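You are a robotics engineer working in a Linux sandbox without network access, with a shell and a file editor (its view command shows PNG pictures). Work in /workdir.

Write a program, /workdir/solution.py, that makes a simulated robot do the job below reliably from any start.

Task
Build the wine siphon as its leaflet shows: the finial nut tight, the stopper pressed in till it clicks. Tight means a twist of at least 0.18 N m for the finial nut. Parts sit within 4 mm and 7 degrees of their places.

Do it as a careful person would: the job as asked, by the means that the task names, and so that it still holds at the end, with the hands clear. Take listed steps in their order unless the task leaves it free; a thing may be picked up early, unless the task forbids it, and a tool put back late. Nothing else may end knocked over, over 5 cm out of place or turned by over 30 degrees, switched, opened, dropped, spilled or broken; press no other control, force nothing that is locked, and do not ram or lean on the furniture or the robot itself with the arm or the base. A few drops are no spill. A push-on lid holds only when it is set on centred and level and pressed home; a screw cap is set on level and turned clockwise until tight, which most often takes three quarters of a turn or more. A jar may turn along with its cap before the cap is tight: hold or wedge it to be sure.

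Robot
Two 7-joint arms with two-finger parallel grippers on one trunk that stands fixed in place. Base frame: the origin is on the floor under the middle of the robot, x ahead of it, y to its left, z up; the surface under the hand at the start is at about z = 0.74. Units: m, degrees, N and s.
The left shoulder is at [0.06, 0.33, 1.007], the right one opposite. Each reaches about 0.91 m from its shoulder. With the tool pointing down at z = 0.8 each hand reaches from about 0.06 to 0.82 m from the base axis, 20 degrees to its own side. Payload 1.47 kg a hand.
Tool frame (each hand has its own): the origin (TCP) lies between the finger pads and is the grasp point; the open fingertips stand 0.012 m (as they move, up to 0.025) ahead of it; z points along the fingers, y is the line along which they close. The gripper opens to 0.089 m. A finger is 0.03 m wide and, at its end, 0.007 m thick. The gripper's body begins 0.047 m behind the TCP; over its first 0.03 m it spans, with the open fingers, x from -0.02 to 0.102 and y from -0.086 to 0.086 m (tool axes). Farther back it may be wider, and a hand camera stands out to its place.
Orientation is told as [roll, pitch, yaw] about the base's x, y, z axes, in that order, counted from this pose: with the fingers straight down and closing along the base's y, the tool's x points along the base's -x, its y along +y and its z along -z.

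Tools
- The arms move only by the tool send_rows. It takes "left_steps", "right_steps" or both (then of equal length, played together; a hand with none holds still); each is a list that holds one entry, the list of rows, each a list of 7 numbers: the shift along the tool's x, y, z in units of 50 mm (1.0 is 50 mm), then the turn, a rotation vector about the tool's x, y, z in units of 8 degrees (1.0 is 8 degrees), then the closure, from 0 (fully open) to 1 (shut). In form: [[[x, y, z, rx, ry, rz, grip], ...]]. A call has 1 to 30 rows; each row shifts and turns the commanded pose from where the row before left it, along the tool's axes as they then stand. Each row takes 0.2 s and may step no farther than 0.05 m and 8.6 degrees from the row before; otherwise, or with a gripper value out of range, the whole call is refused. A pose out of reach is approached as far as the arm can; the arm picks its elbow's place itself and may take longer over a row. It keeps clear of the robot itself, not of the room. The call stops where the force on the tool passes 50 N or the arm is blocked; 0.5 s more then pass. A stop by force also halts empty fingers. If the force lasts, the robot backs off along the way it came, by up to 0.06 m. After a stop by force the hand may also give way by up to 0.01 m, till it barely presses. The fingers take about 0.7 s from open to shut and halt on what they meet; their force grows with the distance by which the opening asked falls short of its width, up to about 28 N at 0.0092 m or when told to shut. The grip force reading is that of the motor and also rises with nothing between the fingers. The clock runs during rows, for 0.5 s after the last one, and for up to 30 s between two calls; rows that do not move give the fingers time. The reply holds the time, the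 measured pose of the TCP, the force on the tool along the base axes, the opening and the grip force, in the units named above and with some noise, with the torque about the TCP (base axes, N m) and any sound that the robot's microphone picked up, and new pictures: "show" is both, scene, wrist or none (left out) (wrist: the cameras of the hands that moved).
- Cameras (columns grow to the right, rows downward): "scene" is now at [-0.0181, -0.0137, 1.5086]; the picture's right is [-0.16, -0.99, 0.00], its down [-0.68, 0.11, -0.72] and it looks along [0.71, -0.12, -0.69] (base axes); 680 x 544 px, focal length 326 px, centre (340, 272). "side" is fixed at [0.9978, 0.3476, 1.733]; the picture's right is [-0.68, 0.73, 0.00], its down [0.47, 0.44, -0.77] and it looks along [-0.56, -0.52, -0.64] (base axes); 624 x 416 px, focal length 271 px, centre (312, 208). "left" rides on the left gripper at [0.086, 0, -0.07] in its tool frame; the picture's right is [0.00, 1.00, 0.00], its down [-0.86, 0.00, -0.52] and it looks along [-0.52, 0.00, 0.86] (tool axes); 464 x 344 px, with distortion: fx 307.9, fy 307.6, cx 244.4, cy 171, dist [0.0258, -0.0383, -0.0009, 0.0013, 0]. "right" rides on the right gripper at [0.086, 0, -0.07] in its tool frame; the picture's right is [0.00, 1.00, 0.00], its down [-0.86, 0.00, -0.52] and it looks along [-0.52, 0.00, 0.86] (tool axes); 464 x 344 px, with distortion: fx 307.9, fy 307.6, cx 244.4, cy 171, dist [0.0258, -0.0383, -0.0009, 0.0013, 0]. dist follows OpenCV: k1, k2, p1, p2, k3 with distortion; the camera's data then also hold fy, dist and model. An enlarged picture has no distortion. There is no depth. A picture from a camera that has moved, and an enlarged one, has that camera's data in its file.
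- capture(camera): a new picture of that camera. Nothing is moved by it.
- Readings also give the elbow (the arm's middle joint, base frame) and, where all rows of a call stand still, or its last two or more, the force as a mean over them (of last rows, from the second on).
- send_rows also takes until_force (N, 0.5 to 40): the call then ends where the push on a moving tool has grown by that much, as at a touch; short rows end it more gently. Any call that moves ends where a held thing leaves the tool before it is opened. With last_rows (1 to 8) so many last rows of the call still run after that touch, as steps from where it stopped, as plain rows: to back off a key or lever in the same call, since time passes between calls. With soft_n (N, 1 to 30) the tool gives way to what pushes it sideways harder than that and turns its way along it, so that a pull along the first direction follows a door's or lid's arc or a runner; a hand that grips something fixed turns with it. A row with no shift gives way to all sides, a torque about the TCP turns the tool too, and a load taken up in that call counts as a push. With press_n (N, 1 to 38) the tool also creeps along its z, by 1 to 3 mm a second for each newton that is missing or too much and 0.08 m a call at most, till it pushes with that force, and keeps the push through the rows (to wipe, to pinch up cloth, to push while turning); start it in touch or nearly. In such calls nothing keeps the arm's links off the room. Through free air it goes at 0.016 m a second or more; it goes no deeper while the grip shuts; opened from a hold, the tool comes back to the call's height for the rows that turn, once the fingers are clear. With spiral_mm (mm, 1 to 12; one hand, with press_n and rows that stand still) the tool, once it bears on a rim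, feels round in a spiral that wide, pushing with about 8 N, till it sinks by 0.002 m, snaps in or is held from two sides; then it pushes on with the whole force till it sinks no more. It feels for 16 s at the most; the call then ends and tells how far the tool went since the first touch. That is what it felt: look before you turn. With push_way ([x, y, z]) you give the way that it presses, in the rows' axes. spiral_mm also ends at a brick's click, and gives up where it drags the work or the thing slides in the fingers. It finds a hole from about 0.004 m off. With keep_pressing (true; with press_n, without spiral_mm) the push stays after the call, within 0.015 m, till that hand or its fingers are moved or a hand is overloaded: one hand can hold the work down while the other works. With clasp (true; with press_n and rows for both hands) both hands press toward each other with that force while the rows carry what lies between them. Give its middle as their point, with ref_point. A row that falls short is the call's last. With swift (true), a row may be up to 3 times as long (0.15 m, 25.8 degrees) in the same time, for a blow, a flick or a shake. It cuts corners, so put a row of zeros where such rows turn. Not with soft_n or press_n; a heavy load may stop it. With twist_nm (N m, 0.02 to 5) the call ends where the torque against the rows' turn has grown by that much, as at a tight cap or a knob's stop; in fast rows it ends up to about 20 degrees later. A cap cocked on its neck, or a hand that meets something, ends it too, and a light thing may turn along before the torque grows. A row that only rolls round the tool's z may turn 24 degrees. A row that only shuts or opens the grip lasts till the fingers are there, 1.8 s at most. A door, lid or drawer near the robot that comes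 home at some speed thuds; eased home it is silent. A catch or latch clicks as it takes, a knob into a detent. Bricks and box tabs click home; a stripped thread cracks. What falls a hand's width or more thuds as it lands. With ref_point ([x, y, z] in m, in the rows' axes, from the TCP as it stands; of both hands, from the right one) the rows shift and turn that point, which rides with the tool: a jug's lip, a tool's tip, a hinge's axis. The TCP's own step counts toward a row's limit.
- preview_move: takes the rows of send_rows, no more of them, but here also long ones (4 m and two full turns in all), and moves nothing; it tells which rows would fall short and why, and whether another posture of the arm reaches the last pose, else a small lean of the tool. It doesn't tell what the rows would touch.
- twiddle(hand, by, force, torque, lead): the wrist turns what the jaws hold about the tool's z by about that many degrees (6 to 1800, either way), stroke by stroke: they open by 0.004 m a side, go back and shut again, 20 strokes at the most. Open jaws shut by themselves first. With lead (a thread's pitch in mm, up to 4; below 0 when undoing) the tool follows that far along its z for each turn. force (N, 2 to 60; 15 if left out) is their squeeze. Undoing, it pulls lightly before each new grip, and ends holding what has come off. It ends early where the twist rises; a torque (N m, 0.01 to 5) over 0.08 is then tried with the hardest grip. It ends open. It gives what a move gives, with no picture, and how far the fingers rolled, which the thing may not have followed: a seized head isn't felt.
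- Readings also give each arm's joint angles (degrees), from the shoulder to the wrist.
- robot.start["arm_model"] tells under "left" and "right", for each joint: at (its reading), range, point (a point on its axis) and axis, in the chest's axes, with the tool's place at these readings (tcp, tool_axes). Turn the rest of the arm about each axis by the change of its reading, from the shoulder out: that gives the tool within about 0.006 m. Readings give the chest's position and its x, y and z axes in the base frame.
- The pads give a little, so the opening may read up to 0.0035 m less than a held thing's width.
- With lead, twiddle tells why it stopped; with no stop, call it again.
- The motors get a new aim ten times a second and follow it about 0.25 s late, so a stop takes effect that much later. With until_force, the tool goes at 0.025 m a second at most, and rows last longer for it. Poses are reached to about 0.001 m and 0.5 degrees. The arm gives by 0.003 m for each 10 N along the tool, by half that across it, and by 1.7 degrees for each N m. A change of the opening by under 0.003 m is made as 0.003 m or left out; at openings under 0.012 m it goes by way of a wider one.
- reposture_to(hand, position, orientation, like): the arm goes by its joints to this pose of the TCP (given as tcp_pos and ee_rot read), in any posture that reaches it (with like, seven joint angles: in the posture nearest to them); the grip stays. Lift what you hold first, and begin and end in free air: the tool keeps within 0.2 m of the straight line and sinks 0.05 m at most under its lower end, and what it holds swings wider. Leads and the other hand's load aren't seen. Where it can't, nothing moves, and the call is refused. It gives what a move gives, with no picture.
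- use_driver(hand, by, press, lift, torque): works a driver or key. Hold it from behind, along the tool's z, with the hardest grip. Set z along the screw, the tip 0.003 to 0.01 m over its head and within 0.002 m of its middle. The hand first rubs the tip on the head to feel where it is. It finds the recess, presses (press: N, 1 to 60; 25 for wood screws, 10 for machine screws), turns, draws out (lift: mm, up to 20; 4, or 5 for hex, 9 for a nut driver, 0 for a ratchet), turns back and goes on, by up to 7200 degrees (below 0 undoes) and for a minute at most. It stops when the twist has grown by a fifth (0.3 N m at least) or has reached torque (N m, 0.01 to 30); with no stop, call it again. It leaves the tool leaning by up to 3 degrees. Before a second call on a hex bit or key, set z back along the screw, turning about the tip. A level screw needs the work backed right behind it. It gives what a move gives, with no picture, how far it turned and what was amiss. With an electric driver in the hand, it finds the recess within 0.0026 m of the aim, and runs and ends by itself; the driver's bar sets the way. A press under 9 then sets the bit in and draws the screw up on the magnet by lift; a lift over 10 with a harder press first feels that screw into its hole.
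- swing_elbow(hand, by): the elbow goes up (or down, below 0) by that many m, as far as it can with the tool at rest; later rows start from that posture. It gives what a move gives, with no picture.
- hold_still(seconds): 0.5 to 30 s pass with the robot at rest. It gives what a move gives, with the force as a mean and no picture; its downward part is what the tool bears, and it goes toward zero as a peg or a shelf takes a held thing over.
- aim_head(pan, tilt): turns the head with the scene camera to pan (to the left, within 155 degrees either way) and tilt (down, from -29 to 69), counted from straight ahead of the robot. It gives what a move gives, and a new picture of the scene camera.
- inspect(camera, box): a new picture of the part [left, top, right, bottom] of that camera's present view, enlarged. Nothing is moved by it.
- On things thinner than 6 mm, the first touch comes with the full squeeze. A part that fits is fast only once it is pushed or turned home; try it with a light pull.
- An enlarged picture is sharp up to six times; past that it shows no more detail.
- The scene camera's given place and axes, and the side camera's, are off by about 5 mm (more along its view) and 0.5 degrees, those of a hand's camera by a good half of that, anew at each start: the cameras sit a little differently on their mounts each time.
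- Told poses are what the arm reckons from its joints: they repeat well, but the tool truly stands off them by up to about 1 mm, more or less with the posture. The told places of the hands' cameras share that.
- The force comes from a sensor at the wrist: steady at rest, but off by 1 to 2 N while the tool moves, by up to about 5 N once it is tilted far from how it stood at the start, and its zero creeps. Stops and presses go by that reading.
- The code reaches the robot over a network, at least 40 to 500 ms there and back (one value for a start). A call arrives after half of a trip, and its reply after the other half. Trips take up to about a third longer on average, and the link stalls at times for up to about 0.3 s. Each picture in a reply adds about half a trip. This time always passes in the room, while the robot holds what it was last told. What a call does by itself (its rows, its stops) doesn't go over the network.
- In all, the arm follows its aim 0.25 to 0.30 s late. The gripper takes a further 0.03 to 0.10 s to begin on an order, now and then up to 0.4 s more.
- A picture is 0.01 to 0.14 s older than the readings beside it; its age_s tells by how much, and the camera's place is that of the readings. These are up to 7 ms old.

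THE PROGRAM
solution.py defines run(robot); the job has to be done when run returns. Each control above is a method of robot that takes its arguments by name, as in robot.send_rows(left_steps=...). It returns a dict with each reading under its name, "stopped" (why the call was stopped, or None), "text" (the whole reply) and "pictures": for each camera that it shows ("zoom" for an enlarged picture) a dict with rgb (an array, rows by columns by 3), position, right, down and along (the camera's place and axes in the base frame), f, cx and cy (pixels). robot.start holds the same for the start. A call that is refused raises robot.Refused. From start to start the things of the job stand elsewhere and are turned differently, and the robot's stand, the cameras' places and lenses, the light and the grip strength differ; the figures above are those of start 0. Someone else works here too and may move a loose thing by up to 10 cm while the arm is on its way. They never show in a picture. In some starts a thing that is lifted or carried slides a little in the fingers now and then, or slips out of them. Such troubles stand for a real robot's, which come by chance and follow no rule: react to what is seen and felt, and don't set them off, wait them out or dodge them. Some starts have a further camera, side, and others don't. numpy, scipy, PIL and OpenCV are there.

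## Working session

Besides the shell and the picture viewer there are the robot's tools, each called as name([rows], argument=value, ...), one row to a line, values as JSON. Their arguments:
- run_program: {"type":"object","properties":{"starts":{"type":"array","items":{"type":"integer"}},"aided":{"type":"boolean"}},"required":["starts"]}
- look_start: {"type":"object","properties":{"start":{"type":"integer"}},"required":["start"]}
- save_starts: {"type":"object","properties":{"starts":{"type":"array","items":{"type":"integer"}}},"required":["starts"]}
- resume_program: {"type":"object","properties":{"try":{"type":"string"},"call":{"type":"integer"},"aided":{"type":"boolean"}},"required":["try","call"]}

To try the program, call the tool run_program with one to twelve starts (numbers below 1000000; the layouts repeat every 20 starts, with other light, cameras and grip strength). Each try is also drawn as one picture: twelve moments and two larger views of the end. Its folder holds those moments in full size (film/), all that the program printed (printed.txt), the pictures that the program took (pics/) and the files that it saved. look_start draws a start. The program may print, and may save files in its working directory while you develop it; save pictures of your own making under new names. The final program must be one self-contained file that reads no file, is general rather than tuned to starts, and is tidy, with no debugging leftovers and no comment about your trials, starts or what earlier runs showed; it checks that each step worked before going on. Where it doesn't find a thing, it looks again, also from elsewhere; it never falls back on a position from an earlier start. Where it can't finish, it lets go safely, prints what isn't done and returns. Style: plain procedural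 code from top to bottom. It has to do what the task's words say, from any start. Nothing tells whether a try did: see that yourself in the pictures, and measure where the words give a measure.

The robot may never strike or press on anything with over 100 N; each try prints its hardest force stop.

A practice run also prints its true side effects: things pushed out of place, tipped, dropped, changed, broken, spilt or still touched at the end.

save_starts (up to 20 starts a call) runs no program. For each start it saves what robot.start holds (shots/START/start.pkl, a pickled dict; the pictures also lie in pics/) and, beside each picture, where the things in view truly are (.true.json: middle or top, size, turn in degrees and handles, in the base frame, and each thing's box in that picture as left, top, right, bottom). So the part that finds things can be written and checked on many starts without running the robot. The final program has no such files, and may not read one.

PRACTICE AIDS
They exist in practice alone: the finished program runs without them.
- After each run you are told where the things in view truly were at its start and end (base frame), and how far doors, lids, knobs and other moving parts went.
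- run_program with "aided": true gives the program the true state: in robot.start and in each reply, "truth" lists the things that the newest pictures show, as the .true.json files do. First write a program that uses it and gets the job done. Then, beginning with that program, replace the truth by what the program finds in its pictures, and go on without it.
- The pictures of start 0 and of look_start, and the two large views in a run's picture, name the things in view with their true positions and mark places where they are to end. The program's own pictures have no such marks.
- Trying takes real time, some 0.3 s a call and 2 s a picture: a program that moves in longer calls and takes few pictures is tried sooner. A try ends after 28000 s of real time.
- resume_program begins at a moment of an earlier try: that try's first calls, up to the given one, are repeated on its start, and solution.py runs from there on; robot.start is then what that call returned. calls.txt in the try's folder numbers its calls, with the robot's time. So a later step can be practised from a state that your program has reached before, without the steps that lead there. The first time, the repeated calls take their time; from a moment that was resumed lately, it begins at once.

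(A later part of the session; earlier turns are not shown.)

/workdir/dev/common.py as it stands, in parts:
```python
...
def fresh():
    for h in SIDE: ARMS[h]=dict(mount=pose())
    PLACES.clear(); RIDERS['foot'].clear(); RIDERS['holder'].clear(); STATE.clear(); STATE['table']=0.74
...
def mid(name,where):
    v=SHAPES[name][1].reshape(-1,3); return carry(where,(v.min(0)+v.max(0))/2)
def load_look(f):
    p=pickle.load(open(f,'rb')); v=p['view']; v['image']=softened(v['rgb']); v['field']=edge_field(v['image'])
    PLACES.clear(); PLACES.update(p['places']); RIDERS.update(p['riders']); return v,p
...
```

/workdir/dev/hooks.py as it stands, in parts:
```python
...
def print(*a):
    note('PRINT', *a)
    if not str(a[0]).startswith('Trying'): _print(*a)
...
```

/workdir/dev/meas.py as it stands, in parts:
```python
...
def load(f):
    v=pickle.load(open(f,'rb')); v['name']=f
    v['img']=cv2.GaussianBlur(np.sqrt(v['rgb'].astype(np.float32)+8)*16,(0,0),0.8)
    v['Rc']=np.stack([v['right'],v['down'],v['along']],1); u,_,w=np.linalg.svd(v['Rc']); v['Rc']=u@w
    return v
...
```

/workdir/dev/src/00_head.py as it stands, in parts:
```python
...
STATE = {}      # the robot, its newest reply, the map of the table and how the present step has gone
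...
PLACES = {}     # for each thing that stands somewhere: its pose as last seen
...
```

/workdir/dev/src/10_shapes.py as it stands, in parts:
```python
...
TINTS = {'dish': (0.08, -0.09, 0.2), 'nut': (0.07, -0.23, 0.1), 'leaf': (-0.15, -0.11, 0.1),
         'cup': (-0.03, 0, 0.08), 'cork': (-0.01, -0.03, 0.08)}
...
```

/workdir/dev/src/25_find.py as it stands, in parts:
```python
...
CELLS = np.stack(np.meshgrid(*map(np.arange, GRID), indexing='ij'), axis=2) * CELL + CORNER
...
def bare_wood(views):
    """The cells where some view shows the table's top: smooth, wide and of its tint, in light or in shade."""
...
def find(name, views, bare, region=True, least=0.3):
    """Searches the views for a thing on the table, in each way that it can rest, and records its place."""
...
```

View /tmp/a.png

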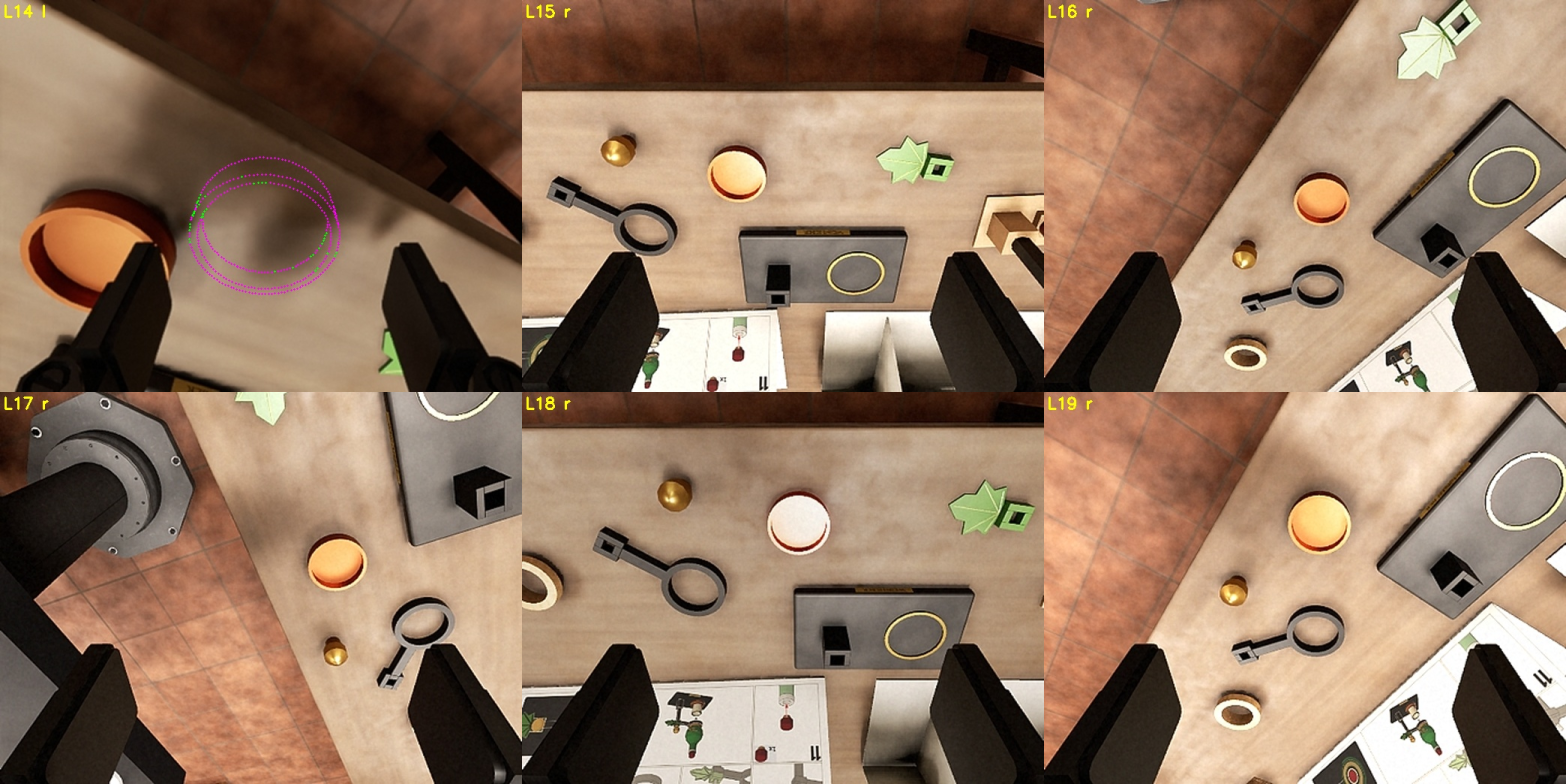

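```bash
cd /workdir/dev; cat > t_find2.py <<'E'
exec(open('/workdir/dev/common.py').read())
import re
from multiprocessing import Pool
LOG=[]
def note(*a): LOG.append(a)
def job(a):
    d,n,name=a
    fresh(); vs=[load_look(f'{d}/v{k:03d}.pkl') for k in (n-2,n-1,n)]; p=vs[-1][1]; vs=[v for v,_ in vs]
    STATE['wood']=pickle.load(open(d+'/world2.pkl','rb'))[3]; t=p['truth'].get(name)
    if t is None: return ''
    bare=bare_wood(vs); out=f"{d[-12:]} L{n} {name} tilt {t['tilt']} z {t['centre'][2]}"
    for region in (True,np.linalg.norm(CELLS-t['centre'][:2],axis=2)>0.07):
        LOG.clear(); find(name,vs,bare,region,least=0.0); r=LOG[-1]
        out+=f"  | {r[2][0]} err {np.linalg.norm(mid(name,PLACES[name])[:2]-t['centre'][:2])*1000:.0f}"
    return out
if __name__=='__main__':
    J=[]
    for d in sorted(glob.glob('/workdir/runs/02[0134]*')+glob.glob('/workdir/runs/019*')):
        for l in open(d+'/log.txt'):
            w=l.split()
            if len(w)>3 and w[2]=='fallen' and w[3] in TINTS or len(w)>3 and w[2]=='fallen' and w[3]=='arm': J.append((d,int(w[1][1:]),w[3]))
    with Pool(2) as P:
        for o in sorted(P.map(job,J,1),key=lambda o:o.split()[2:3]): print(o)
E
OMP_NUM_THREADS=1 timeout 570 python3 t_find2.py
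```

```text
021_start121 L61 arm tilt 0 z 0.762  | [0.64, 0.41] err 7  | [0.46, 0.26] err 155
024_start222 L32 arm tilt 0 z 0.746  | [1.2, 0.76] err 1  | [0.79, 0.46] err 373
024_start222 L35 arm tilt 0 z 0.746  | [1.2, 0.76] err 1  | [0.87, 0.55] err 70
024_start224 L32 arm tilt 0 z 0.746  | [1.2, 0.76] err 1  | [0.85, 0.53] err 32
021_start128 L64 cork tilt 0 z 0.749  | [1.42, 0.75] err 1  | [0.44, 0.27] err 276
021_start128 L69 cork tilt 0 z 0.749  | [1.44, 0.77] err 0  | [0.51, 0.34] err 324
023_start217 L51 cork tilt 0 z 0.749  | [1.52, 0.83] err 1  | [0.48, 0.26] err 265
023_start217 L54 cork tilt 0 z 0.749  | [1.5, 0.8] err 1  | [0.49, 0.27] err 265
023_start218 L77 cork tilt 0 z 0.749  | [1.35, 0.72] err 2  | [0.43, 0.22] err 294
024_start204 L49 cork tilt 0 z 0.749  | [1.45, 0.79] err 2  | [0.44, 0.22] err 321
024_start204 L52 cork tilt 0 z 0.749  | [1.48, 0.82] err 1  | [0.42, 0.21] err 322
021_start120 L22 cup tilt 85 z 0.761  | [0.59, 0.27] err 1  | [0.46, 0.29] err 320
021_start120 L25 cup tilt 85 z 0.761  | [0.6, 0.24] err 3  | [0.49, 0.31] err 313
021_start121 L34 cup tilt 85 z 0.761  | [0.57, 0.26] err 1  | [0.36, 0.22] err 236
021_start121 L37 cup tilt 85 z 0.761  | [0.51, 0.2] err 1  | [0.36, 0.2] err 234
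021_start125 L22 cup tilt 85 z 0.761  | [0.41, 0.18] err 4  | [0.4, 0.23] err 306
021_start125 L25 cup tilt 85 z 0.761  | [0.46, 0.21] err 1  | [0.46, 0.27] err 304
023_start213 L26 cup tilt 0 z 0.764  | [1.04, 0.57] err 1  | [0.49, 0.28] err 366
023_start213 L29 cup tilt 0 z 0.764  | [1.09, 0.58] err 0  | [0.53, 0.33] err 270
021_start121 L21 dish tilt 0 z 0.747  | [1.19, 0.67] err 1  | [0.98, 0.57] err 256
021_start121 L24 dish tilt 0 z 0.747  | [1.19, 0.69] err 0  | [0.78, 0.43] err 251
021_start126 L17 dish tilt 0 z 0.747  | [1.19, 0.72] err 0  | [0.82, 0.54] err 120
021_start126 L20 dish tilt 0 z 0.747  | [1.18, 0.68] err 0  | [0.57, 0.38] err 347
024_start207 L17 dish tilt 0 z 0.747  | [1.18, 0.67] err 0  | [0.99, 0.59] err 256
024_start207 L20 dish tilt 0 z 0.747  | [1.17, 0.68] err 0  | [0.63, 0.31] err 251
024_start216 L25 dish tilt 5 z 0.75  | [0.96, 0.54] err 1  | [0.43, 0.25] err 281
024_start218 L17 dish tilt 0 z 0.747  | [1.02, 0.54] err 2  | [0.47, 0.31] err 230
024_start218 L20 dish tilt 0 z 0.747  | [1.01, 0.54] err 2  | [0.48, 0.29] err 289
021_start120 L52 leaf tilt 0 z 0.746  | [1.06, 0.64] err 1  | [0.29, 0.03] err 240
021_start122 L56 leaf tilt 170 z 0.744  | [1.02, 0.63] err 3  | [0.3, 0.06] err 449
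021_start122 L59 leaf tilt 170 z 0.744  | [1.07, 0.65] err 2  | [0.28, 0.03] err 332
021_start122 L64 leaf tilt 170 z 0.744  | [1.0, 0.61] err 1  | [0.34, 0.1] err 395
021_start124 L37 leaf tilt 0 z 0.746  | [1.03, 0.71] err 1  | [0.23, -0.01] err 1
021_start124 L40 leaf tilt 0 z 0.746  | [1.08, 0.7] err 0  | [0.23, -0.0] err 0
021_start128 L45 leaf tilt 0 z 0.746  | [1.06, 0.62] err 1  | [0.28, -0.01] err 1
021_start128 L50 leaf tilt 0 z 0.746  | [1.07, 0.64] err 1  | [0.34, 0.09] err 340
021_start131 L42 leaf tilt 21 z 0.755  | [0.3, 0.05] err 377  | [0.31, 0.05] err 378
021_start122 L13 nut tilt 90 z 0.754  | [0.91, 0.52] err 1  | [0.53, 0.23] err 318
021_start122 L16 nut tilt 90 z 0.754  | [1.03, 0.58] err 1  | [0.64, 0.29] err 319
021_start122 L79 nut tilt 90 z 0.754  | [1.04, 0.65] err 1  | [0.63, 0.39] err 335
021_start122 L82 nut tilt 90 z 0.754  | [1.07, 0.63] err 1  | [0.56, 0.3] err 332
021_start122 L91 nut tilt 0 z 0.757  | [1.17, 0.71] err 1  | [0.56, 0.32] err 372
021_start123 L13 nut tilt 90 z 0.754  | [0.94, 0.51] err 1  | [0.41, 0.17] err 331
021_start123 L56 nut tilt 0 z 0.757  | [1.16, 0.69] err 1  | [0.24, -0.06] err 1
021_start127 L13 nut tilt 70 z 0.754  | [0.91, 0.42] err 1  | [0.74, 0.49] err 271
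021_start127 L16 nut tilt 70 z 0.754  | [0.85, 0.41] err 1  | [0.48, 0.14] err 329
021_start128 L13 nut tilt 72 z 0.754  | [0.65, 0.32] err 8  | [0.49, 0.28] err 282
021_start128 L16 nut tilt 72 z 0.754  | [0.77, 0.47] err 4  | [0.53, 0.24] err 302
021_start130 L12 nut tilt 90 z 0.753  | [1.02, 0.57] err 0  | [0.59, 0.31] err 291
023_start200 L13 nut tilt 90 z 0.754  | [0.99, 0.57] err 1  | [0.4, 0.17] err 252
023_start200 L16 nut tilt 90 z 0.754  | [1.0, 0.57] err 1  | [0.42, 0.16] err 285
023_start216 L17 nut tilt 72 z 0.754  | [0.97, 0.51] err 2  | [0.54, 0.27] err 219
023_start218 L13 nut tilt 90 z 0.754  | [0.94, 0.54] err 1  | [0.41, 0.17] err 255
023_start218 L16 nut tilt 90 z 0.754  | [0.99, 0.58] err 2  | [0.84, 0.6] err 360
023_start218 L50 nut tilt 70 z 0.754  | [0.84, 0.41] err 2  | [0.54, 0.31] err 380
023_start218 L59 nut tilt 70 z 0.754  | [0.85, 0.38] err 2  | [0.45, 0.21] err 358
024_start201 L17 nut tilt 90 z 0.754  | [1.03, 0.61] err 0  | [0.59, 0.22] err 324
024_start201 L20 nut tilt 90 z 0.754  | [1.15, 0.65] err 1  | [0.45, 0.17] err 263
024_start206 L13 nut tilt 90 z 0.754  | [0.97, 0.54] err 1  | [0.52, 0.2] err 381
024_start206 L16 nut tilt 90 z 0.754  | [0.93, 0.49] err 1  | [0.7, 0.46] err 190
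024_start216 L13 nut tilt 90 z 0.754  | [0.93, 0.57] err 1  | [0.53, 0.24] err 307
024_start216 L16 nut tilt 90 z 0.754  | [1.04, 0.63] err 1  | [0.43, 0.17] err 312
```

```bash
cd /workdir/runs; for s in 204 218 224; do echo == $s; awk '/plan nut/{n++} /plan leaf/{go=1} /plan cork/{go=0} go' 024_start$s/log.txt | awk '/gripped nut/{go=1} go' | grep -vE "twiddle|refit foot|true err foot" | cut -c1-130; done
```

```text
== 204
 342.6 L39 gripped nut 0.0269 [ 0.1 -0.7  0.2 -0.1 -0.1] [   4.   12.  -16.  141.    6.   28. -138.] [ 0.17 -0.34  1.28]
 349.7 L40 refit nut 0.68 [ 0.3 -0.3  0.4] [-0.1 -0.4  0. ]
 349.7 L40       true err nut [ 0.4 -1.6  0.1] tilt 0.3 0
 349.7 L40 refit nut 0.67 [0.  0.1 0.9] [-0.1 -0.5  0. ]
 349.7 L40       true err nut [ 0.2 -1.2  0.6] tilt 0.4 0
 349.7 L40 refit nut 0.68 [0.  0.1 0.9] [-0.1 -0.6  0. ]
 349.7 L40       true err nut [ 0.2 -1.3  0.6] tilt 0.5 0
 349.7 L40 refit nut 0.68 [0.  0.1 0.9] [-0.  -0.8  0.1]
 349.7 L40       true err nut [ 0.1 -1.2  0.6] tilt 0.6 0
 352.4 L41 refit nut 0.59 [-0.  -0.5  0.4] [-0.1 -0.5  0. ]
 352.4 L41       true err nut [ 0.2 -1.2  0.5] tilt 0.5 1
 352.4 L41 refit nut 0.61 [-0.2 -0.2  0.8] [ 0.  -0.6  0. ]
 352.4 L41       true err nut [ 0.1 -0.9  0.9] tilt 0.6 1
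 352.4 L41 refit nut 0.6 [-0.2 -0.2  0.8] [ 0.1 -0.7  0.1]
 352.4 L41       true err nut [ 0.1 -0.9  0.9] tilt 0.8 1
 352.4 L41 refit nut 0.61 [-0.2 -0.3  0.7] [ 0.  -0.8  0.1]
 352.4 L41       true err nut [ 0.1 -1.   0.8] tilt 0.8 1
 352.4 L41 stud 0.0 [-0.  -0.4]
 352.4 L41 insert nut
 358.2 L41 lower 3 True 4.4 [0.1 0.6 0.7]
 359.5 L41 lower 3.5 True 3.9 [0.1 0.  0.9]
 365.5 L42 refit nut 0.67 [ 0.2 -0.5  0.6] [-0.8 -0.6  0. ]
 365.5 L42       true err nut [ 0.5 -1.4  0.1] tilt 0.6 0
 365.5 L42 refit nut 0.68 [-0.  -0.1  1.2] [-0.9 -0.6  0. ]
 365.5 L42       true err nut [ 0.2 -0.9  0.7] tilt 0.7 0
 365.5 L42 refit nut 0.68 [-0.  -0.1  1.2] [-1.  -0.7  0.1]
 365.5 L42       true err nut [ 0.2 -0.9  0.7] tilt 0.9 0
 365.5 L42 refit nut 0.68 [-0.1 -0.1  1.2] [-1.  -0.8  0.2]
 365.5 L42       true err nut [ 0.2 -0.9  0.7] tilt 0.9 0
 368.2 L43 refit nut 0.63 [ 0.2 -0.4  0.5] [-0.5 -0.5  0. ]
 368.2 L43       true err nut [ 0.9 -0.8  0.5] tilt 0.3 0
 368.2 L43 refit nut 0.61 [-0.  -0.1  0.9] [-0.6 -0.6  0. ]
 368.2 L43       true err nut [ 0.7 -0.4  0.9] tilt 0.3 0
 368.2 L43 refit nut 0.62 [-0.  -0.1  0.9] [-0.7 -0.7  0.1]
 368.2 L43       true err nut [ 0.7 -0.4  0.9] tilt 0.3 0
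 368.2 L43 refit nut 0.62 [-0.  -0.2  0.9] [-0.7 -0.7  0.2]
 368.2 L43       true err nut [ 0.7 -0.5  0.9] tilt 0.3 0
 368.2 L43 stud 0.77 [ 0.4 -0.9]
 368.2 L43 insert nut
 374.2 L43 lower 3 True 0.4 [0.  0.1 1.1]
 536.9 L44 refit nut 0.64 [ 0.6 -1.7  0. ] [ 0.3 -0.1  0. ]
 536.9 L44       true err nut [ 1.2 -1.3 -0.1] tilt 0.3 0
 536.9 L44 refit nut 0.64 [ 0.8 -1.1  1.1] [ 0.3 -0.5 -0. ]
 536.9 L44       true err nut [ 1.3 -0.8  1. ] tilt 0.6 0
 536.9 L44 sits nut 0.64 [ 0.6 -1.7  0. ] 0.3 True
== 218
 447.3 L47 gripped nut 0.0264 [ 0.2 -0.5  1.8 -0.  -0.1] [  42.   23.  -24.  125.   17.   34. -130.] [ 0.19 -0.24  1.26]
 452.2 L48 refit nut 0.72 [-0.5  0.4 -0.7] [0.1 0.1 0. ]
 452.2 L48       true err nut [-1.3  1.4  1.8] tilt 0.1 0
 452.2 L48 refit nut 0.73 [-0.  -0.1 -1.4] [0.1 0.2 0. ]
 452.2 L48       true err nut [-0.9  0.9  1.1] tilt 0.1 0
 452.2 L48 refit nut 0.72 [-0.  -0.  -1.4] [0.1 0.2 0. ]
 452.2 L48       true err nut [-0.9  0.9  1.2] tilt 0.1 0
 452.2 L48 refit nut 0.73 [-0.  -0.1 -1.4] [ 0.1  0.2 -0. ]
 452.2 L48       true err nut [-0.9  0.9  1.1] tilt 0.1 0
 455.0 L49 refit nut 0.71 [-0.4  0.6 -0.8] [-0.1  0.1  0. ]
 455.0 L49       true err nut [-1.5  1.   2. ] tilt 0.1 0
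 455.0 L49 refit nut 0.72 [ 0.1  0.1 -1.5] [-0.1  0.1  0. ]
 455.0 L49       true err nut [-1.1  0.6  1.3] tilt 0.1 0
 455.0 L49 refit nut 0.72 [ 0.1  0.1 -1.5] [-0.1  0.2 -0. ]
 455.0 L49       true err nut [-1.1  0.6  1.3] tilt 0.1 0
 455.0 L49 refit nut 0.72 [ 0.2  0.  -1.6] [-0.2  0.3 -0.1]
 455.0 L49       true err nut [-1.   0.5  1.2] tilt 0.3 0
 455.0 L49 stud 0.71 [ 0.2 -1.2]
 455.0 L49 insert nut
 466.0 L49 lower 3 True 2.2 [0.3 0.3 1. ]
 467.8 L49 lower 3.5 True 2.2 [0.3 0.3 1.2]
 469.4 L49 lower 3.25 True 2.2 [0.  0.  1.3]
 471.2 L49 lower 3.5 True 2.2 [-0.3  0.1  1.3]
 477.4 L50 refit nut 0.72 [-0.5  0.7 -1. ] [-0.2 -0.2  0. ]
 477.4 L50       true err nut [-1.   1.4  2. ] tilt 0.4 0
 477.4 L50 refit nut 0.73 [ 0.1  0.1 -1.9] [-0.2 -0.2  0.1]
 477.4 L50       true err nut [-0.4  0.8  1.1] tilt 0.4 0
 477.4 L50 refit nut 0.73 [ 0.1  0.1 -1.9] [-0.2 -0.2  0.2]
 477.4 L50       true err nut [-0.4  0.8  1.1] tilt 0.4 0
 477.4 L50 refit nut 0.74 [ 0.1  0.1 -1.9] [-0.2 -0.2  0.4]
 477.4 L50       true err nut [-0.4  0.8  1.1] tilt 0.4 0
 480.1 L51 refit nut 0.71 [-0.6  0.2 -0.7] [-0.4 -0.2  0. ]
 480.1 L51       true err nut [-1.7  0.5  1.5] tilt 0.5 0
 480.1 L51 refit nut 0.69 [-0.3 -0.2 -1.2] [-0.4 -0.2  0.1]
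 480.1 L51       true err nut [-1.4  0.1  1. ] tilt 0.5 0
 480.1 L51 refit nut 0.69 [-0.3 -0.2 -1.2] [-0.4 -0.2  0.2]
 480.1 L51       true err nut [-1.3  0.1  1. ] tilt 0.5 0
 480.1 L51 refit nut 0.69 [-0.3 -0.2 -1.2] [-0.4 -0.2  0.4]
 480.1 L51       true err nut [-1.3  0.1  1. ] tilt 0.5 0
 480.1 L51 stud 0.71 [ 0.5 -0.9]
 480.1 L51 insert nut
 487.1 L51 lower 3 True 2.2 [0.  0.2 1.5]
 488.8 L51 lower 3.5 True 2.1 [ 0.4 -0.3  1.9]
 490.5 L51 lower 3.25 True 2.1 [0.1 0.3 1.1]
 492.1 L51 lower 3.5 True 2.1 [-0.1  0.4  1.3]
 498.3 L52 refit nut 0.72 [-0.4  0.3 -0.6] [-0.4 -0.2  0. ]
 498.3 L52       true err nut [-0.5  1.   2.4] tilt 0.3 0
 498.3 L52 refit nut 0.73 [ 0.  -0.1 -1.2] [-0.4 -0.2  0.1]
 498.3 L52       true err nut [-0.2  0.5  1.8] tilt 0.3 0
 498.3 L52 refit nut 0.73 [ 0.  -0.  -1.1] [-0.5 -0.2  0.2]
 498.3 L52       true err nut [-0.2  0.6  1.9] tilt 0.3 0
 498.3 L52 refit nut 0.73 [ 0.1 -0.1 -1.2] [-0.5 -0.2  0.5]
 498.3 L52       true err nut [-0.1  0.5  1.8] tilt 0.3 0
 501.1 L53 refit nut 0.7 [-0.3  0.6 -0.7] [-0.4 -0.3  0. ]
 501.1 L53       true err nut [-1.4  1.8  1.6] tilt 0.3 0
 501.1 L53 refit nut 0.7 [ 0.2  0.1 -1.5] [-0.5 -0.2  0.1]
 501.1 L53       true err nut [-0.9  1.3  0.8] tilt 0.3 0
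 501.1 L53 refit nut 0.7 [ 0.2  0.1 -1.4] [-0.5 -0.1  0.1]
 501.1 L53       true err nut [-0.9  1.3  0.9] tilt 0.3 0
 501.1 L53 refit nut 0.71 [ 0.3  0.  -1.5] [-0.5 -0.1  0.1]
 501.1 L53       true err nut [-0.8  1.2  0.8] tilt 0.3 0
 501.1 L53 stud 0.73 [ 0.7 -1. ]
 501.1 L53 insert nut
 511.7 L53 lower 3 True 5.5 [-0.2 -0.1  1.2]
 513.4 L53 lower 3.5 True 5.5 [-0.4 -0.1  1.6]
 515.5 L53 insert nut
 520.9 L53 lower 3 True 2.0 [-0.5 -0.4 -2.8]
 523.0 L53 lower 3.5 True 2.1 [-0.7 -0.1  1.3]
 524.8 L53 lower 3.25 True 2.0 [-0.5  0.4  1.6]
 526.6 L53 lower 3.5 True 2.2 [-0.2  0.1  1.3]
 695.4 L54 refit nut 0.75 [ 0.4 -1.9  0. ] [-0.1  0.3 -0. ]
 695.4 L54       true err nut [-0.5  0.3 -0.1] tilt 0.3 0
 695.4 L54 refit nut 0.75 [-0.1 -2.1  0.9] [-1.3  0.8  0. ]
 695.4 L54       true err nut [-0.9  0.5  0.8] tilt 1.5 0
 695.4 L54 sits nut 0.75 [ 0.4 -1.9  0. ] 0.3 True
== 224
 419.4 L44 gripped nut 0.0269 [-0.2 -1.2 -0.   0.1  0. ] [  52.   -1.  -43.  157.   -2.   24. -124.] [ 0.11 -0.33  1.3 ]
 426.2 L45 refit nut 0.71 [-0.8  0.9 -1.5] [-0.4 -0.3 -0. ]
 426.2 L45       true err nut [-1.6  1.9  2.1] tilt 0.5 0
 426.2 L45 refit nut 0.72 [ 0.1 -0.1 -2.9] [-0.3 -0.3 -0. ]
 426.2 L45       true err nut [-0.6  0.9  0.7] tilt 0.5 0
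 426.2 L45 refit nut 0.73 [ 0.1 -0.1 -3. ] [-0.4 -0.3 -0.1]
 426.2 L45       true err nut [-0.6  0.9  0.6] tilt 0.6 0
 426.2 L45 refit nut 0.73 [ 0.3 -0.2 -3.1] [-0.4 -0.3 -0.1]
 426.2 L45       true err nut [-0.5  0.8  0.5] tilt 0.5 0
 429.4 L46 refit nut 0.64 [-0.6  0.9 -1.3] [-0.4 -0.5  0. ]
 429.4 L46       true err nut [-1.4  1.2  1.4] tilt 0.4 0
 429.4 L46 refit nut 0.64 [ 0.3  0.  -2.6] [-0.4 -0.5  0. ]
 429.4 L46       true err nut [-0.5  0.3  0.1] tilt 0.4 0
 429.4 L46 refit nut 0.65 [ 0.3  0.  -2.6] [-0.5 -0.5  0. ]
 429.4 L46       true err nut [-0.5  0.3  0.1] tilt 0.5 0
 429.4 L46 refit nut 0.65 [ 0.4 -0.1 -2.8] [-0.6 -0.5 -0. ]
 429.4 L46       true err nut [-0.4  0.2 -0.1] tilt 0.5 0
 429.4 L46 stud 0.73 [0.4 0. ]
 429.4 L46 insert nut
 435.9 L46 lower 3 True 5.3 [-0.4  0.2  1. ]
 437.5 L46 lower 3.5 True 5.3 [-0.3  0.   1.3]
 444.1 L47 refit nut 0.72 [-1.1  1.  -1.7] [-0.3 -0.3 -0. ]
 444.1 L47       true err nut [-1.6  1.6  1.3] tilt 0.2 0
 444.1 L47 refit nut 0.73 [ 0.  -0.1 -3.3] [-0.3 -0.3 -0. ]
 444.1 L47       true err nut [-0.5  0.5 -0.3] tilt 0.2 0
 444.1 L47 refit nut 0.73 [ 0.  -0.1 -3.3] [-0.3 -0.3 -0.1]
 444.1 L47       true err nut [-0.5  0.5 -0.3] tilt 0.2 0
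 444.1 L47 refit nut 0.73 [ 0.1 -0.2 -3.4] [-0.3 -0.3 -0.1]
 444.1 L47       true err nut [-0.4  0.4 -0.4] tilt 0.2 0
 447.2 L48 refit nut 0.62 [-0.6  1.2 -1.5] [-0.4 -0.4 -0. ]
 447.2 L48       true err nut [-1.3  1.7  1.6] tilt 0.3 0
 447.2 L48 refit nut 0.62 [ 0.3  0.2 -2.9] [-0.4 -0.4 -0. ]
 447.2 L48       true err nut [-0.4  0.8  0.2] tilt 0.3 0
 447.2 L48 refit nut 0.62 [ 0.3  0.2 -2.9] [-0.4 -0.5 -0. ]
 447.2 L48       true err nut [-0.4  0.8  0.2] tilt 0.4 0
 447.2 L48 refit nut 0.63 [ 0.4  0.2 -3. ] [-0.5 -0.4 -0. ]
 447.2 L48       true err nut [-0.3  0.7  0.1] tilt 0.4 0
 447.2 L48 stud 0.74 [ 0.4 -0.1]
 447.2 L48 insert nut
 454.0 L48 lower 3 True 5.3 [-0.3 -0.7  1. ]
 455.6 L48 lower 3.5 True 5.3 [ 0.1 -0.2  1.3]
 462.1 L49 refit nut 0.71 [-0.9  1.1 -1.6] [-0.3 -0.3 -0. ]
 462.1 L49       true err nut [-1.5  1.   1.6] tilt 0.3 0
 462.1 L49 refit nut 0.72 [ 0.2  0.  -3.2] [-0.3 -0.3 -0. ]
 462.1 L49       true err nut [-0.5 -0.  -0. ] tilt 0.3 0
 462.1 L49 refit nut 0.72 [ 0.1  0.  -3.2] [-0.3 -0.3 -0.1]
 462.1 L49       true err nut [-0.5 -0.  -0. ] tilt 0.2 0
 462.1 L49 refit nut 0.72 [ 0.2 -0.1 -3.3] [-0.3 -0.4 -0.2]
 462.1 L49       true err nut [-0.4 -0.1 -0.1] tilt 0.2 0
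 465.2 L50 refit nut 0.64 [-0.7  1.  -1.5] [-0.4 -0.4 -0. ]
 465.2 L50       true err nut [-1.7  1.   1.6] tilt 0.3 0
 465.2 L50 refit nut 0.64 [ 0.2  0.1 -2.9] [-0.4 -0.4 -0. ]
 465.2 L50       true err nut [-0.8  0.   0.2] tilt 0.3 0
 465.2 L50 refit nut 0.64 [ 0.2  0.1 -2.9] [-0.4 -0.5 -0. ]
 465.2 L50       true err nut [-0.8  0.   0.2] tilt 0.4 0
 465.2 L50 refit nut 0.62 [ 0.3  0.  -3. ] [-0.4 -0.4 -0. ]
 465.2 L50       true err nut [-0.7 -0.1  0.1] tilt 0.4 0
 465.2 L50 stud 0.77 [0.3 0. ]
 465.2 L50 insert nut
 473.7 L50 lower 3 True 5.1 [-0.1 -0.1  1. ]
 475.3 L50 lower 3.5 True 5.1 [-0.1  0.   1.1]
 477.3 L50 insert nut
 482.8 L50 lower 3 True 5.0 [0.1 0.1 0.9]
 484.3 L50 lower 3.5 True 5.0 [ 0.  -0.1  1.4]
 486.4 L50 insert nut
 493.9 L50 lower 3 True 1.9 [ 0.  -0.6  0.9]
 495.5 L50 lower 3.5 True 1.9 [-0.2 -0.4  1.6]
 497.1 L50 lower 3.25 True 2.1 [-0.1  0.2  1. ]
 498.8 L50 lower 3.5 True 2.0 [-0.2  0.1  1. ]
 666.9 L51 refit nut 0.69 [-0.2  0.  -0. ] [-0.1 -0.   0. ]
 666.9 L51       true err nut [-0.9 -0.2 -0.1] tilt 0.2 1
 666.9 L51 refit nut 0.68 [-0.2 -0.3 -0.3] [-0.5 -0.1 -0. ]
 666.9 L51       true err nut [-0.9 -0.4 -0.4] tilt 0.5 1
 666.9 L51 sits nut 0.69 [-0.2  0.  -0. ] 0.2 True
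```

```bash
cd /workdir/dev && cp -r src keep/src_024 2>/dev/null; ls; ls keep; wc -l src/*.py; cat src/00_head.py src/10_shapes.py
```

```text
build.py
cal004.pkl
collect.py
common.py
ed.py
fall.sh
gather.py
hooks.py
inject.py
keep
lg.py
lib0.py
lib1.py
m_finger.py
m_foot.py
m_foot2.py
m_more.py
m_parts.py
meas.py
mkworld.py
mont.py
pm.py
rect.py
s_sheet.py
samples.py
sched.py
src
st.py
t_axis.py
t_bare.py
t_bias.py
t_cal.py
t_cal2.py
t_col.py
t_col2.py
t_det.py
t_fall.py
t_find2.py
t_fit.py
t_for.py
t_held.py
t_held2.py
t_plan.py
t_plan2.py
t_seg.py
t_stud.py
top.py
tr.py
vs.py
wm.py
zs.py
final_022.py
src_016
src_018
src_019
src_020
src_021
src_023
src_024
   69 src/00_head.py
  163 src/10_shapes.py
  176 src/20_vision.py
  394 src/25_find.py
  110 src/30_motion.py
  207 src/40_plan.py
  681 src/50_steps.py
 1800 total
"""Builds the wine siphon, part by part in the order of its leaflet.

The hand cameras find each part by the outline of its shape. A part is looked at again just
before it is taken, measured in the fingers together with its seat, lowered by feel, and
looked at once more after it is let go.
"""
import itertools
import math
from collections import namedtuple

import cv2
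import numpy as np
from numpy.lib.stride_tricks import sliding_window_view
from scipy import fft
from scipy.spatial.transform import Rotation


class Trouble(Exception):
    """A step has not worked."""


TABLE = 0.74
SIDE = {'left': 1, 'right': -1}
STATE = {}      # the robot, its newest reply, the map of the table and how the present step has gone
ARMS = {}       # for each hand: its commanded pose and closure, its camera's offset and what it holds
PLACES = {}     # for each thing that stands somewhere: its pose as last seen
RIDERS = {'foot': [], 'holder': []}     # the parts that are built, and those that wait in the holder
LOST = set()    # the things that are no longer where they were seen
RANDOM = np.random.default_rng(1)


# ---------------------------------------------------------------- poses

def turn(x=0.0, y=0.0, z=0.0):
    """The rotation by a rotation vector given in degrees."""
    return Rotation.from_rotvec([x, y, z], degrees=True).as_matrix()


def pose(place=(0, 0, 0), axes=np.eye(3)):
    matrix = np.eye(4)
    matrix[:3, :3], matrix[:3, 3] = axes, place
    return matrix


def carry(where, points):
    return np.asarray(points) @ where[:3, :3].T + where[:3, 3]


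def heading(vector):
    return math.degrees(math.atan2(vector[1], vector[0]))


def angle_between(a, b):
    return math.degrees(math.atan2(np.linalg.norm(np.cross(a, b)), np.dot(a, b)))


def wrap(angle, period=360):
    return (angle + period / 2) % period - period / 2


def tool_pose(stance):
    """A stance is x, y, z, yaw and pitch; with pitch above 0 the camera's side is the low one."""
    return pose(stance[:3], turn(z=stance[3]) @ turn(y=-stance[4]) @ np.diag([-1.0, 1.0, -1.0]))


def raised(stance, by):
    return np.asarray(stance) + [0, 0, by, 0, 0]


# ---------------------------------------------------------------- shapes (given in mm, kept in m)

def loft(rings):
    """A mesh through equally long rings: its edges (two ends, two face normals) and its triangles."""
    here = np.array(rings, float) / 1000
    onward = np.roll(here, -1, axis=1)
    normals = np.cross(onward[1:] - here[:-1], here[1:] - onward[:-1])
    normals /= np.linalg.norm(normals, axis=2, keepdims=True) + 1e-18
    edges = [np.stack([here[:-1], here[1:], normals, np.roll(normals, 1, axis=1)], axis=2),
             np.stack([here[1:-1], onward[1:-1], normals[:-1], normals[1:]], axis=2)]
    if np.allclose(here[0], here[-1]):
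        edges.append(np.stack([here[0], onward[0], normals[-1], normals[0]], axis=1))
    faces = [np.stack([here[:-1], onward[:-1], onward[1:]], axis=2),
             np.stack([here[:-1], onward[1:], here[1:]], axis=2)]
    return np.concatenate([e.reshape(-1, 4, 3) for e in edges]), np.concatenate(faces).reshape(-1, 3, 3)


def ring(outline, z):
    return np.column_stack([outline, np.full(len(outline), z)])


def rectangle(a, b):
    return np.array([[a, b], [-a, b], [-a, -b], [a, -b]], float)


def solid(outline, profile, at=(0, 0)):
    """The outline, scaled and raised by each pair of the profile."""
    return loft([ring(outline * scale + at, z) for scale, z in profile])


def slab(outline, bottom, top, at=(0, 0)):
    return solid(outline, [(0, bottom), (1, bottom), (1, top), (0, top)], at)


def sleeve(outline, outer, inner, bottom, top, at=(0, 0)):
    return solid(outline, [(outer, bottom), (outer, top), (inner, top), (inner, bottom), (outer, bottom)], at)


def joined(*meshes):
    return np.concatenate([m[0] for m in meshes]), np.concatenate([m[1] for m in meshes])


def placed(mesh, where):
    edges = np.concatenate([carry(where, mesh[0][:, :2]), mesh[0][:, 2:] @ where[:3, :3].T], axis=1)
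    return edges, carry(where, mesh[1])


SQUARE = rectangle(1, 1)
ROUND = 1.003 * np.array([[math.cos(a), math.sin(a)] for a in np.arange(32) * math.pi / 16])
BLADE = np.array([(50.9, 11.7), (40.8, 12.9), (37.9, 26.7), (26, 18.8), (16.2, 23.7)])
PLATE = [ring(rectangle(55 - inset, 95 - inset), z)
         for inset, z in ((2.7, 0), (0.3, 2.5), (0.3, 13.5), (0.6, 14.7), (1.5, 15.6), (2.7, 16))]
STUD = solid(ROUND, [(0, 124), (3, 124), (3, 133.5), (2, 135), (0, 135)])
SHAPES = {
    'foot': joined(loft([PLATE[0] * [0, 0, 1], *PLATE, PLATE[-1] * [0, 0, 1]]),
                   sleeve(ROUND, 33.6, 30.3, 16, 19, (0, 40)), sleeve(SQUARE, 12.8, 7.35, 16, 56, (0, -50))),
    'holder': joined(slab(rectangle(35, 117), 0, 5), slab(15 * SQUARE, 5, 40, (0, -92.3)),
                     slab(15.3 * SQUARE, 5, 14, (0, -44.3)), slab(18 * SQUARE, 5, 40, (0, 2.5)),
                     slab(28 * SQUARE, 5, 55.6, (0, 82.3))),
    'dish': solid(ROUND, [(0, 0), (29, 0), (29, 14), (25.8, 14), (25.8, 4), (0, 4)]),
    'cup': solid(ROUND, [(0, 0), (19, 0), (23, 47.6), (20, 47.6), (16, 4), (0, 4)]),
    'post': joined(solid(SQUARE, [(0, 0), (5, 0), (7, 2), (7, 101), (5, 101), (5, 120.5), (3, 124), (0, 124)]), STUD),
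    'arm': joined(sleeve(SQUARE, 11.9, 5.5, 0, 12), slab(rectangle(22.8, 6), 0, 12, (34.7, 0)),
                  sleeve(ROUND, 33, 26, 0, 12, (90, 0))),
    'leaf': joined(sleeve(SQUARE, 11.9, 5.7, 0, 12),
                   slab(np.array([(61.7, 0), *BLADE, (10.5, 0), *BLADE[::-1] * [1, -1]]) - [30, 0], 0, 2.8, (30, 0))),
    'nut': solid(ROUND, [(0, 0), (9, 0), (9, 11.2), (13.2, 14.1), (13.2, 25.3), (3, 35.2), (0, 35.2)]),
    'cork': solid(ROUND, [(24.5, 0), (24.5, 8), (30, 8), (30, 18), (21, 18), (21, 0), (24.5, 0)]),
    'flask': solid(ROUND, [(0, 0), (4.5, 0), (7, 12), (20, 35), (20, 49.5), (27.5, 50), (34, 60), (38.3, 70),
                           (39.8, 80), (38.3, 90), (35, 100), (27.5, 110), (19.5, 120), (15.5, 127), (15.5, 154),
                           (12.4, 154), (12.4, 127), (0, 127)]),
    'tube': solid(ROUND, [(0, 0), (6.5, 0), (10.4, 5), (10.4, 70), (16, 70), (16, 82), (8.35, 82), (8.35, 60),
                          (0, 60)]),
    'stopper': solid(ROUND, [(0, 0), (6.5, 0), (7.9, 1.5), (7.9, 9), (13, 9), (13, 22.3), (12.6, 23.7),
                             (11.7, 24.6), (10.3, 25), (0, 25)]),
}
IN_HOLDER = {'post': pose([0, -0.0923, 0.005]), 'stopper': pose([0, -0.0443, 0.005]),
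             'tube': pose([0, 0.0025, 0.005]), 'flask': pose([0, 0.0823, 0.0057])}
RESTS = {'dish': [0], 'cup': [0, 85], 'post': [0, 90], 'arm': [0], 'leaf': [0], 'nut': [0, 90, 70], 'cork': [0],
         'flask': [0, 63], 'tube': [0, 86], 'stopper': [0, 90, 180]}      # the tilts at which a part comes to rest
TOPPLING = ('post', 'flask', 'tube')
PERIODS = {'foot': 360, 'holder': 360, 'arm': 360, 'leaf': 360, 'post': 90}
TINTS = {'dish': (0.08, -0.09, 0.2), 'nut': (0.07, -0.23, 0.1), 'leaf': (-0.15, -0.11, 0.1),
         'cup': (-0.03, 0, 0.08), 'cork': (-0.01, -0.03, 0.08)}
# Weights for the logarithms of red, green and blue, whose sum is about 1 higher on a part than on wood.
COLOURS = {'dish': (4, 0, -2), 'cup': (-3, 4, 3), 'post': (-5, 0, 3), 'arm': (-5, 0, 3), 'leaf': (-5, 6, -1),
           'nut': (1, 3, -4), 'cork': (1, 4, -2), 'flask': (-3, 3, -1), 'tube': (-3, 0, 3), 'stopper': (2, -3, 1)}


# ---------------------------------------------------------------- how the parts are taken and where they go

Seat = namedtuple('Seat', 'parent mouth depth slack push')
Grip = namedtuple('Grip', 'point lowest width opening')
Plan = namedtuple('Plan', 'cost hand grip spot grasp release')


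def seat_in(parent, mouth, depth, slack, push):
    """Where a part enters, how deep it goes and how far short of that it may seem (mm), and the push it may get (N)."""
    return Seat(parent, np.array(mouth) / 1000, depth / 1000, slack / 1000, push)


def grip_at(x, z, lowest, width, opening):
    """Where the pads take a part, how low on it they may come, its width there and the opening around it (mm)."""
    return Grip(np.array([x, 0, z]) / 1000, lowest / 1000, width / 1000, opening / 1000)


# In the leaflet's order. The arm's weight leans the post a little.
SEATS = {'dish': seat_in('foot', (0, 40, 19), 3, 1.4, 3),
         'cup': seat_in('foot', (0, 40, 30), 10, 2.8, 3),
         'post': seat_in('foot', (0, -50, 56), 40, 3.5, 10),
         'arm': seat_in('foot', (0, -49.7, 151), 34, 3.5, 10),
         'leaf': seat_in('foot', (0, -48.7, 151), 22, 5.6, 8),
         'nut': seat_in('foot', (0, -48.6, 151), 3.5, 2.2, 3),
         'cork': seat_in('arm', (90, 0, 12), 8, 2.5, 3),
         'flask': seat_in('cork', (0, 0, 18), 50, 3.5, 6),
         'tube': seat_in('flask', (0, 0, 154), 70, 3.5, 6),
         'stopper': seat_in('tube', (0, 0, 82), 7.3, 2.5, 6)}
SEAT_YAWS = {'arm': 90, 'leaf': -90}
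DROOPS = {'arm': pose([0, 0, 0.001], turn(y=4.2)), 'leaf': pose([0, 0, 0.004], turn(y=13))}    # until the nut is tight
MAY_LEAN = {'dish': 2.4, 'arm': 9, 'leaf': 20}
MAY_STRAY = {'cup': 0.0028}
PLAY = {'cork': 0.0012, 'flask': 0.0007, 'tube': 0.0015, 'stopper': 0.0015}
THREAD = 0.0062

# The first grip is the usual one. The others free a part that has fallen into a tight place.
GRIPS = {'dish': [grip_at(0, 9.5, 5, 58, opening) for opening in (76, 67)],
         'cup': [grip_at(0, 42, 28, 45, opening) for opening in (66, 55)],
         'post': [grip_at(0, 92, 60, 14, 34), *(grip_at(0, z, z - 20, 14, 26) for z in (92, 70, 48, 26))],
         'arm': [grip_at(35, 7, 2, 12, 32), grip_at(35, 7, 2, 12, 22), grip_at(90, 7, 2, 66, 78)],
         'leaf': [grip_at(0, 8.5, 4.5, 24, opening) for opening in (44, 33)],
         'nut': [grip_at(0, 19.7, 2.5, 27, opening) for opening in (46, 35)],
         'cork': [grip_at(0, 14, 10, 60, opening) for opening in (78, 69)],
         'flask': [grip_at(0, 144, 132, 31, opening) for opening in (52, 41)],
         'tube': [grip_at(0, 77, 71.5, 32, 48), *(grip_at(0, z, z - 10, 21, 32) for z in (48, 25))],
         'stopper': [grip_at(0, 18, 11.5, 26, opening) for opening in (40, 34)]}

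WIDEST = 0.0888
POSTURE = [25, -45, -25, 134, -16, 86, -130]
LOOKOUTS = [[(0.33, 0.33, 0.28), (0.33, 0.1, 0.28), (0.5, 0.1, 0.32), (0.5, 0.33, 0.32)],
            [(0.42, 0.48, 0.32), (0.42, 0.21, 0.32), (0.58, 0.21, 0.34), (0.56, 0.46, 0.34)]]
SEEN = 0.35     # the share of a thing's edges that has to show for it to count as seen


def finger_reach(gap):
    """How far the fingertips stand ahead of the TCP at this opening."""
    return float(np.interp(gap, [0, 0.013, 0.026, 0.044, 0.062, 0.076, WIDEST],
                           [0.0245, 0.0255, 0.0255, 0.024, 0.0211, 0.0176, 0.0127]))


def finger_mesh(gap, whole=True):
    """Both fingers in the tool's frame: pad, plate and rib, and if whole the knuckle too."""
    tip, inside = finger_reach(gap) * 1000, gap * 500
    layers = [(15.3, 1.4, 41, 2.1, 0, 2.4), (15.9, 0, 41, 2.7, 2.4, 6.9), (7.5, 10.5, 53, 1, 6.9, 14)]
    pieces = []
    for half, front, back, bevel, near, far in layers + whole * [(13, 38, 66, 1, 2, 30)]:
        outline = np.array([(half, tip - back), (half, tip - front - bevel), (half - bevel, tip - front),
                            (bevel - half, tip - front), (-half, tip - front - bevel), (-half, tip - back)])
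        middle = outline.mean(axis=0)
        pieces += [slab(outline - middle, inside + near, inside + far, middle),
                   slab(outline - middle, -inside - far, -inside - near, middle)]
    return placed(joined(*pieces), pose(axes=turn(x=90)))
```

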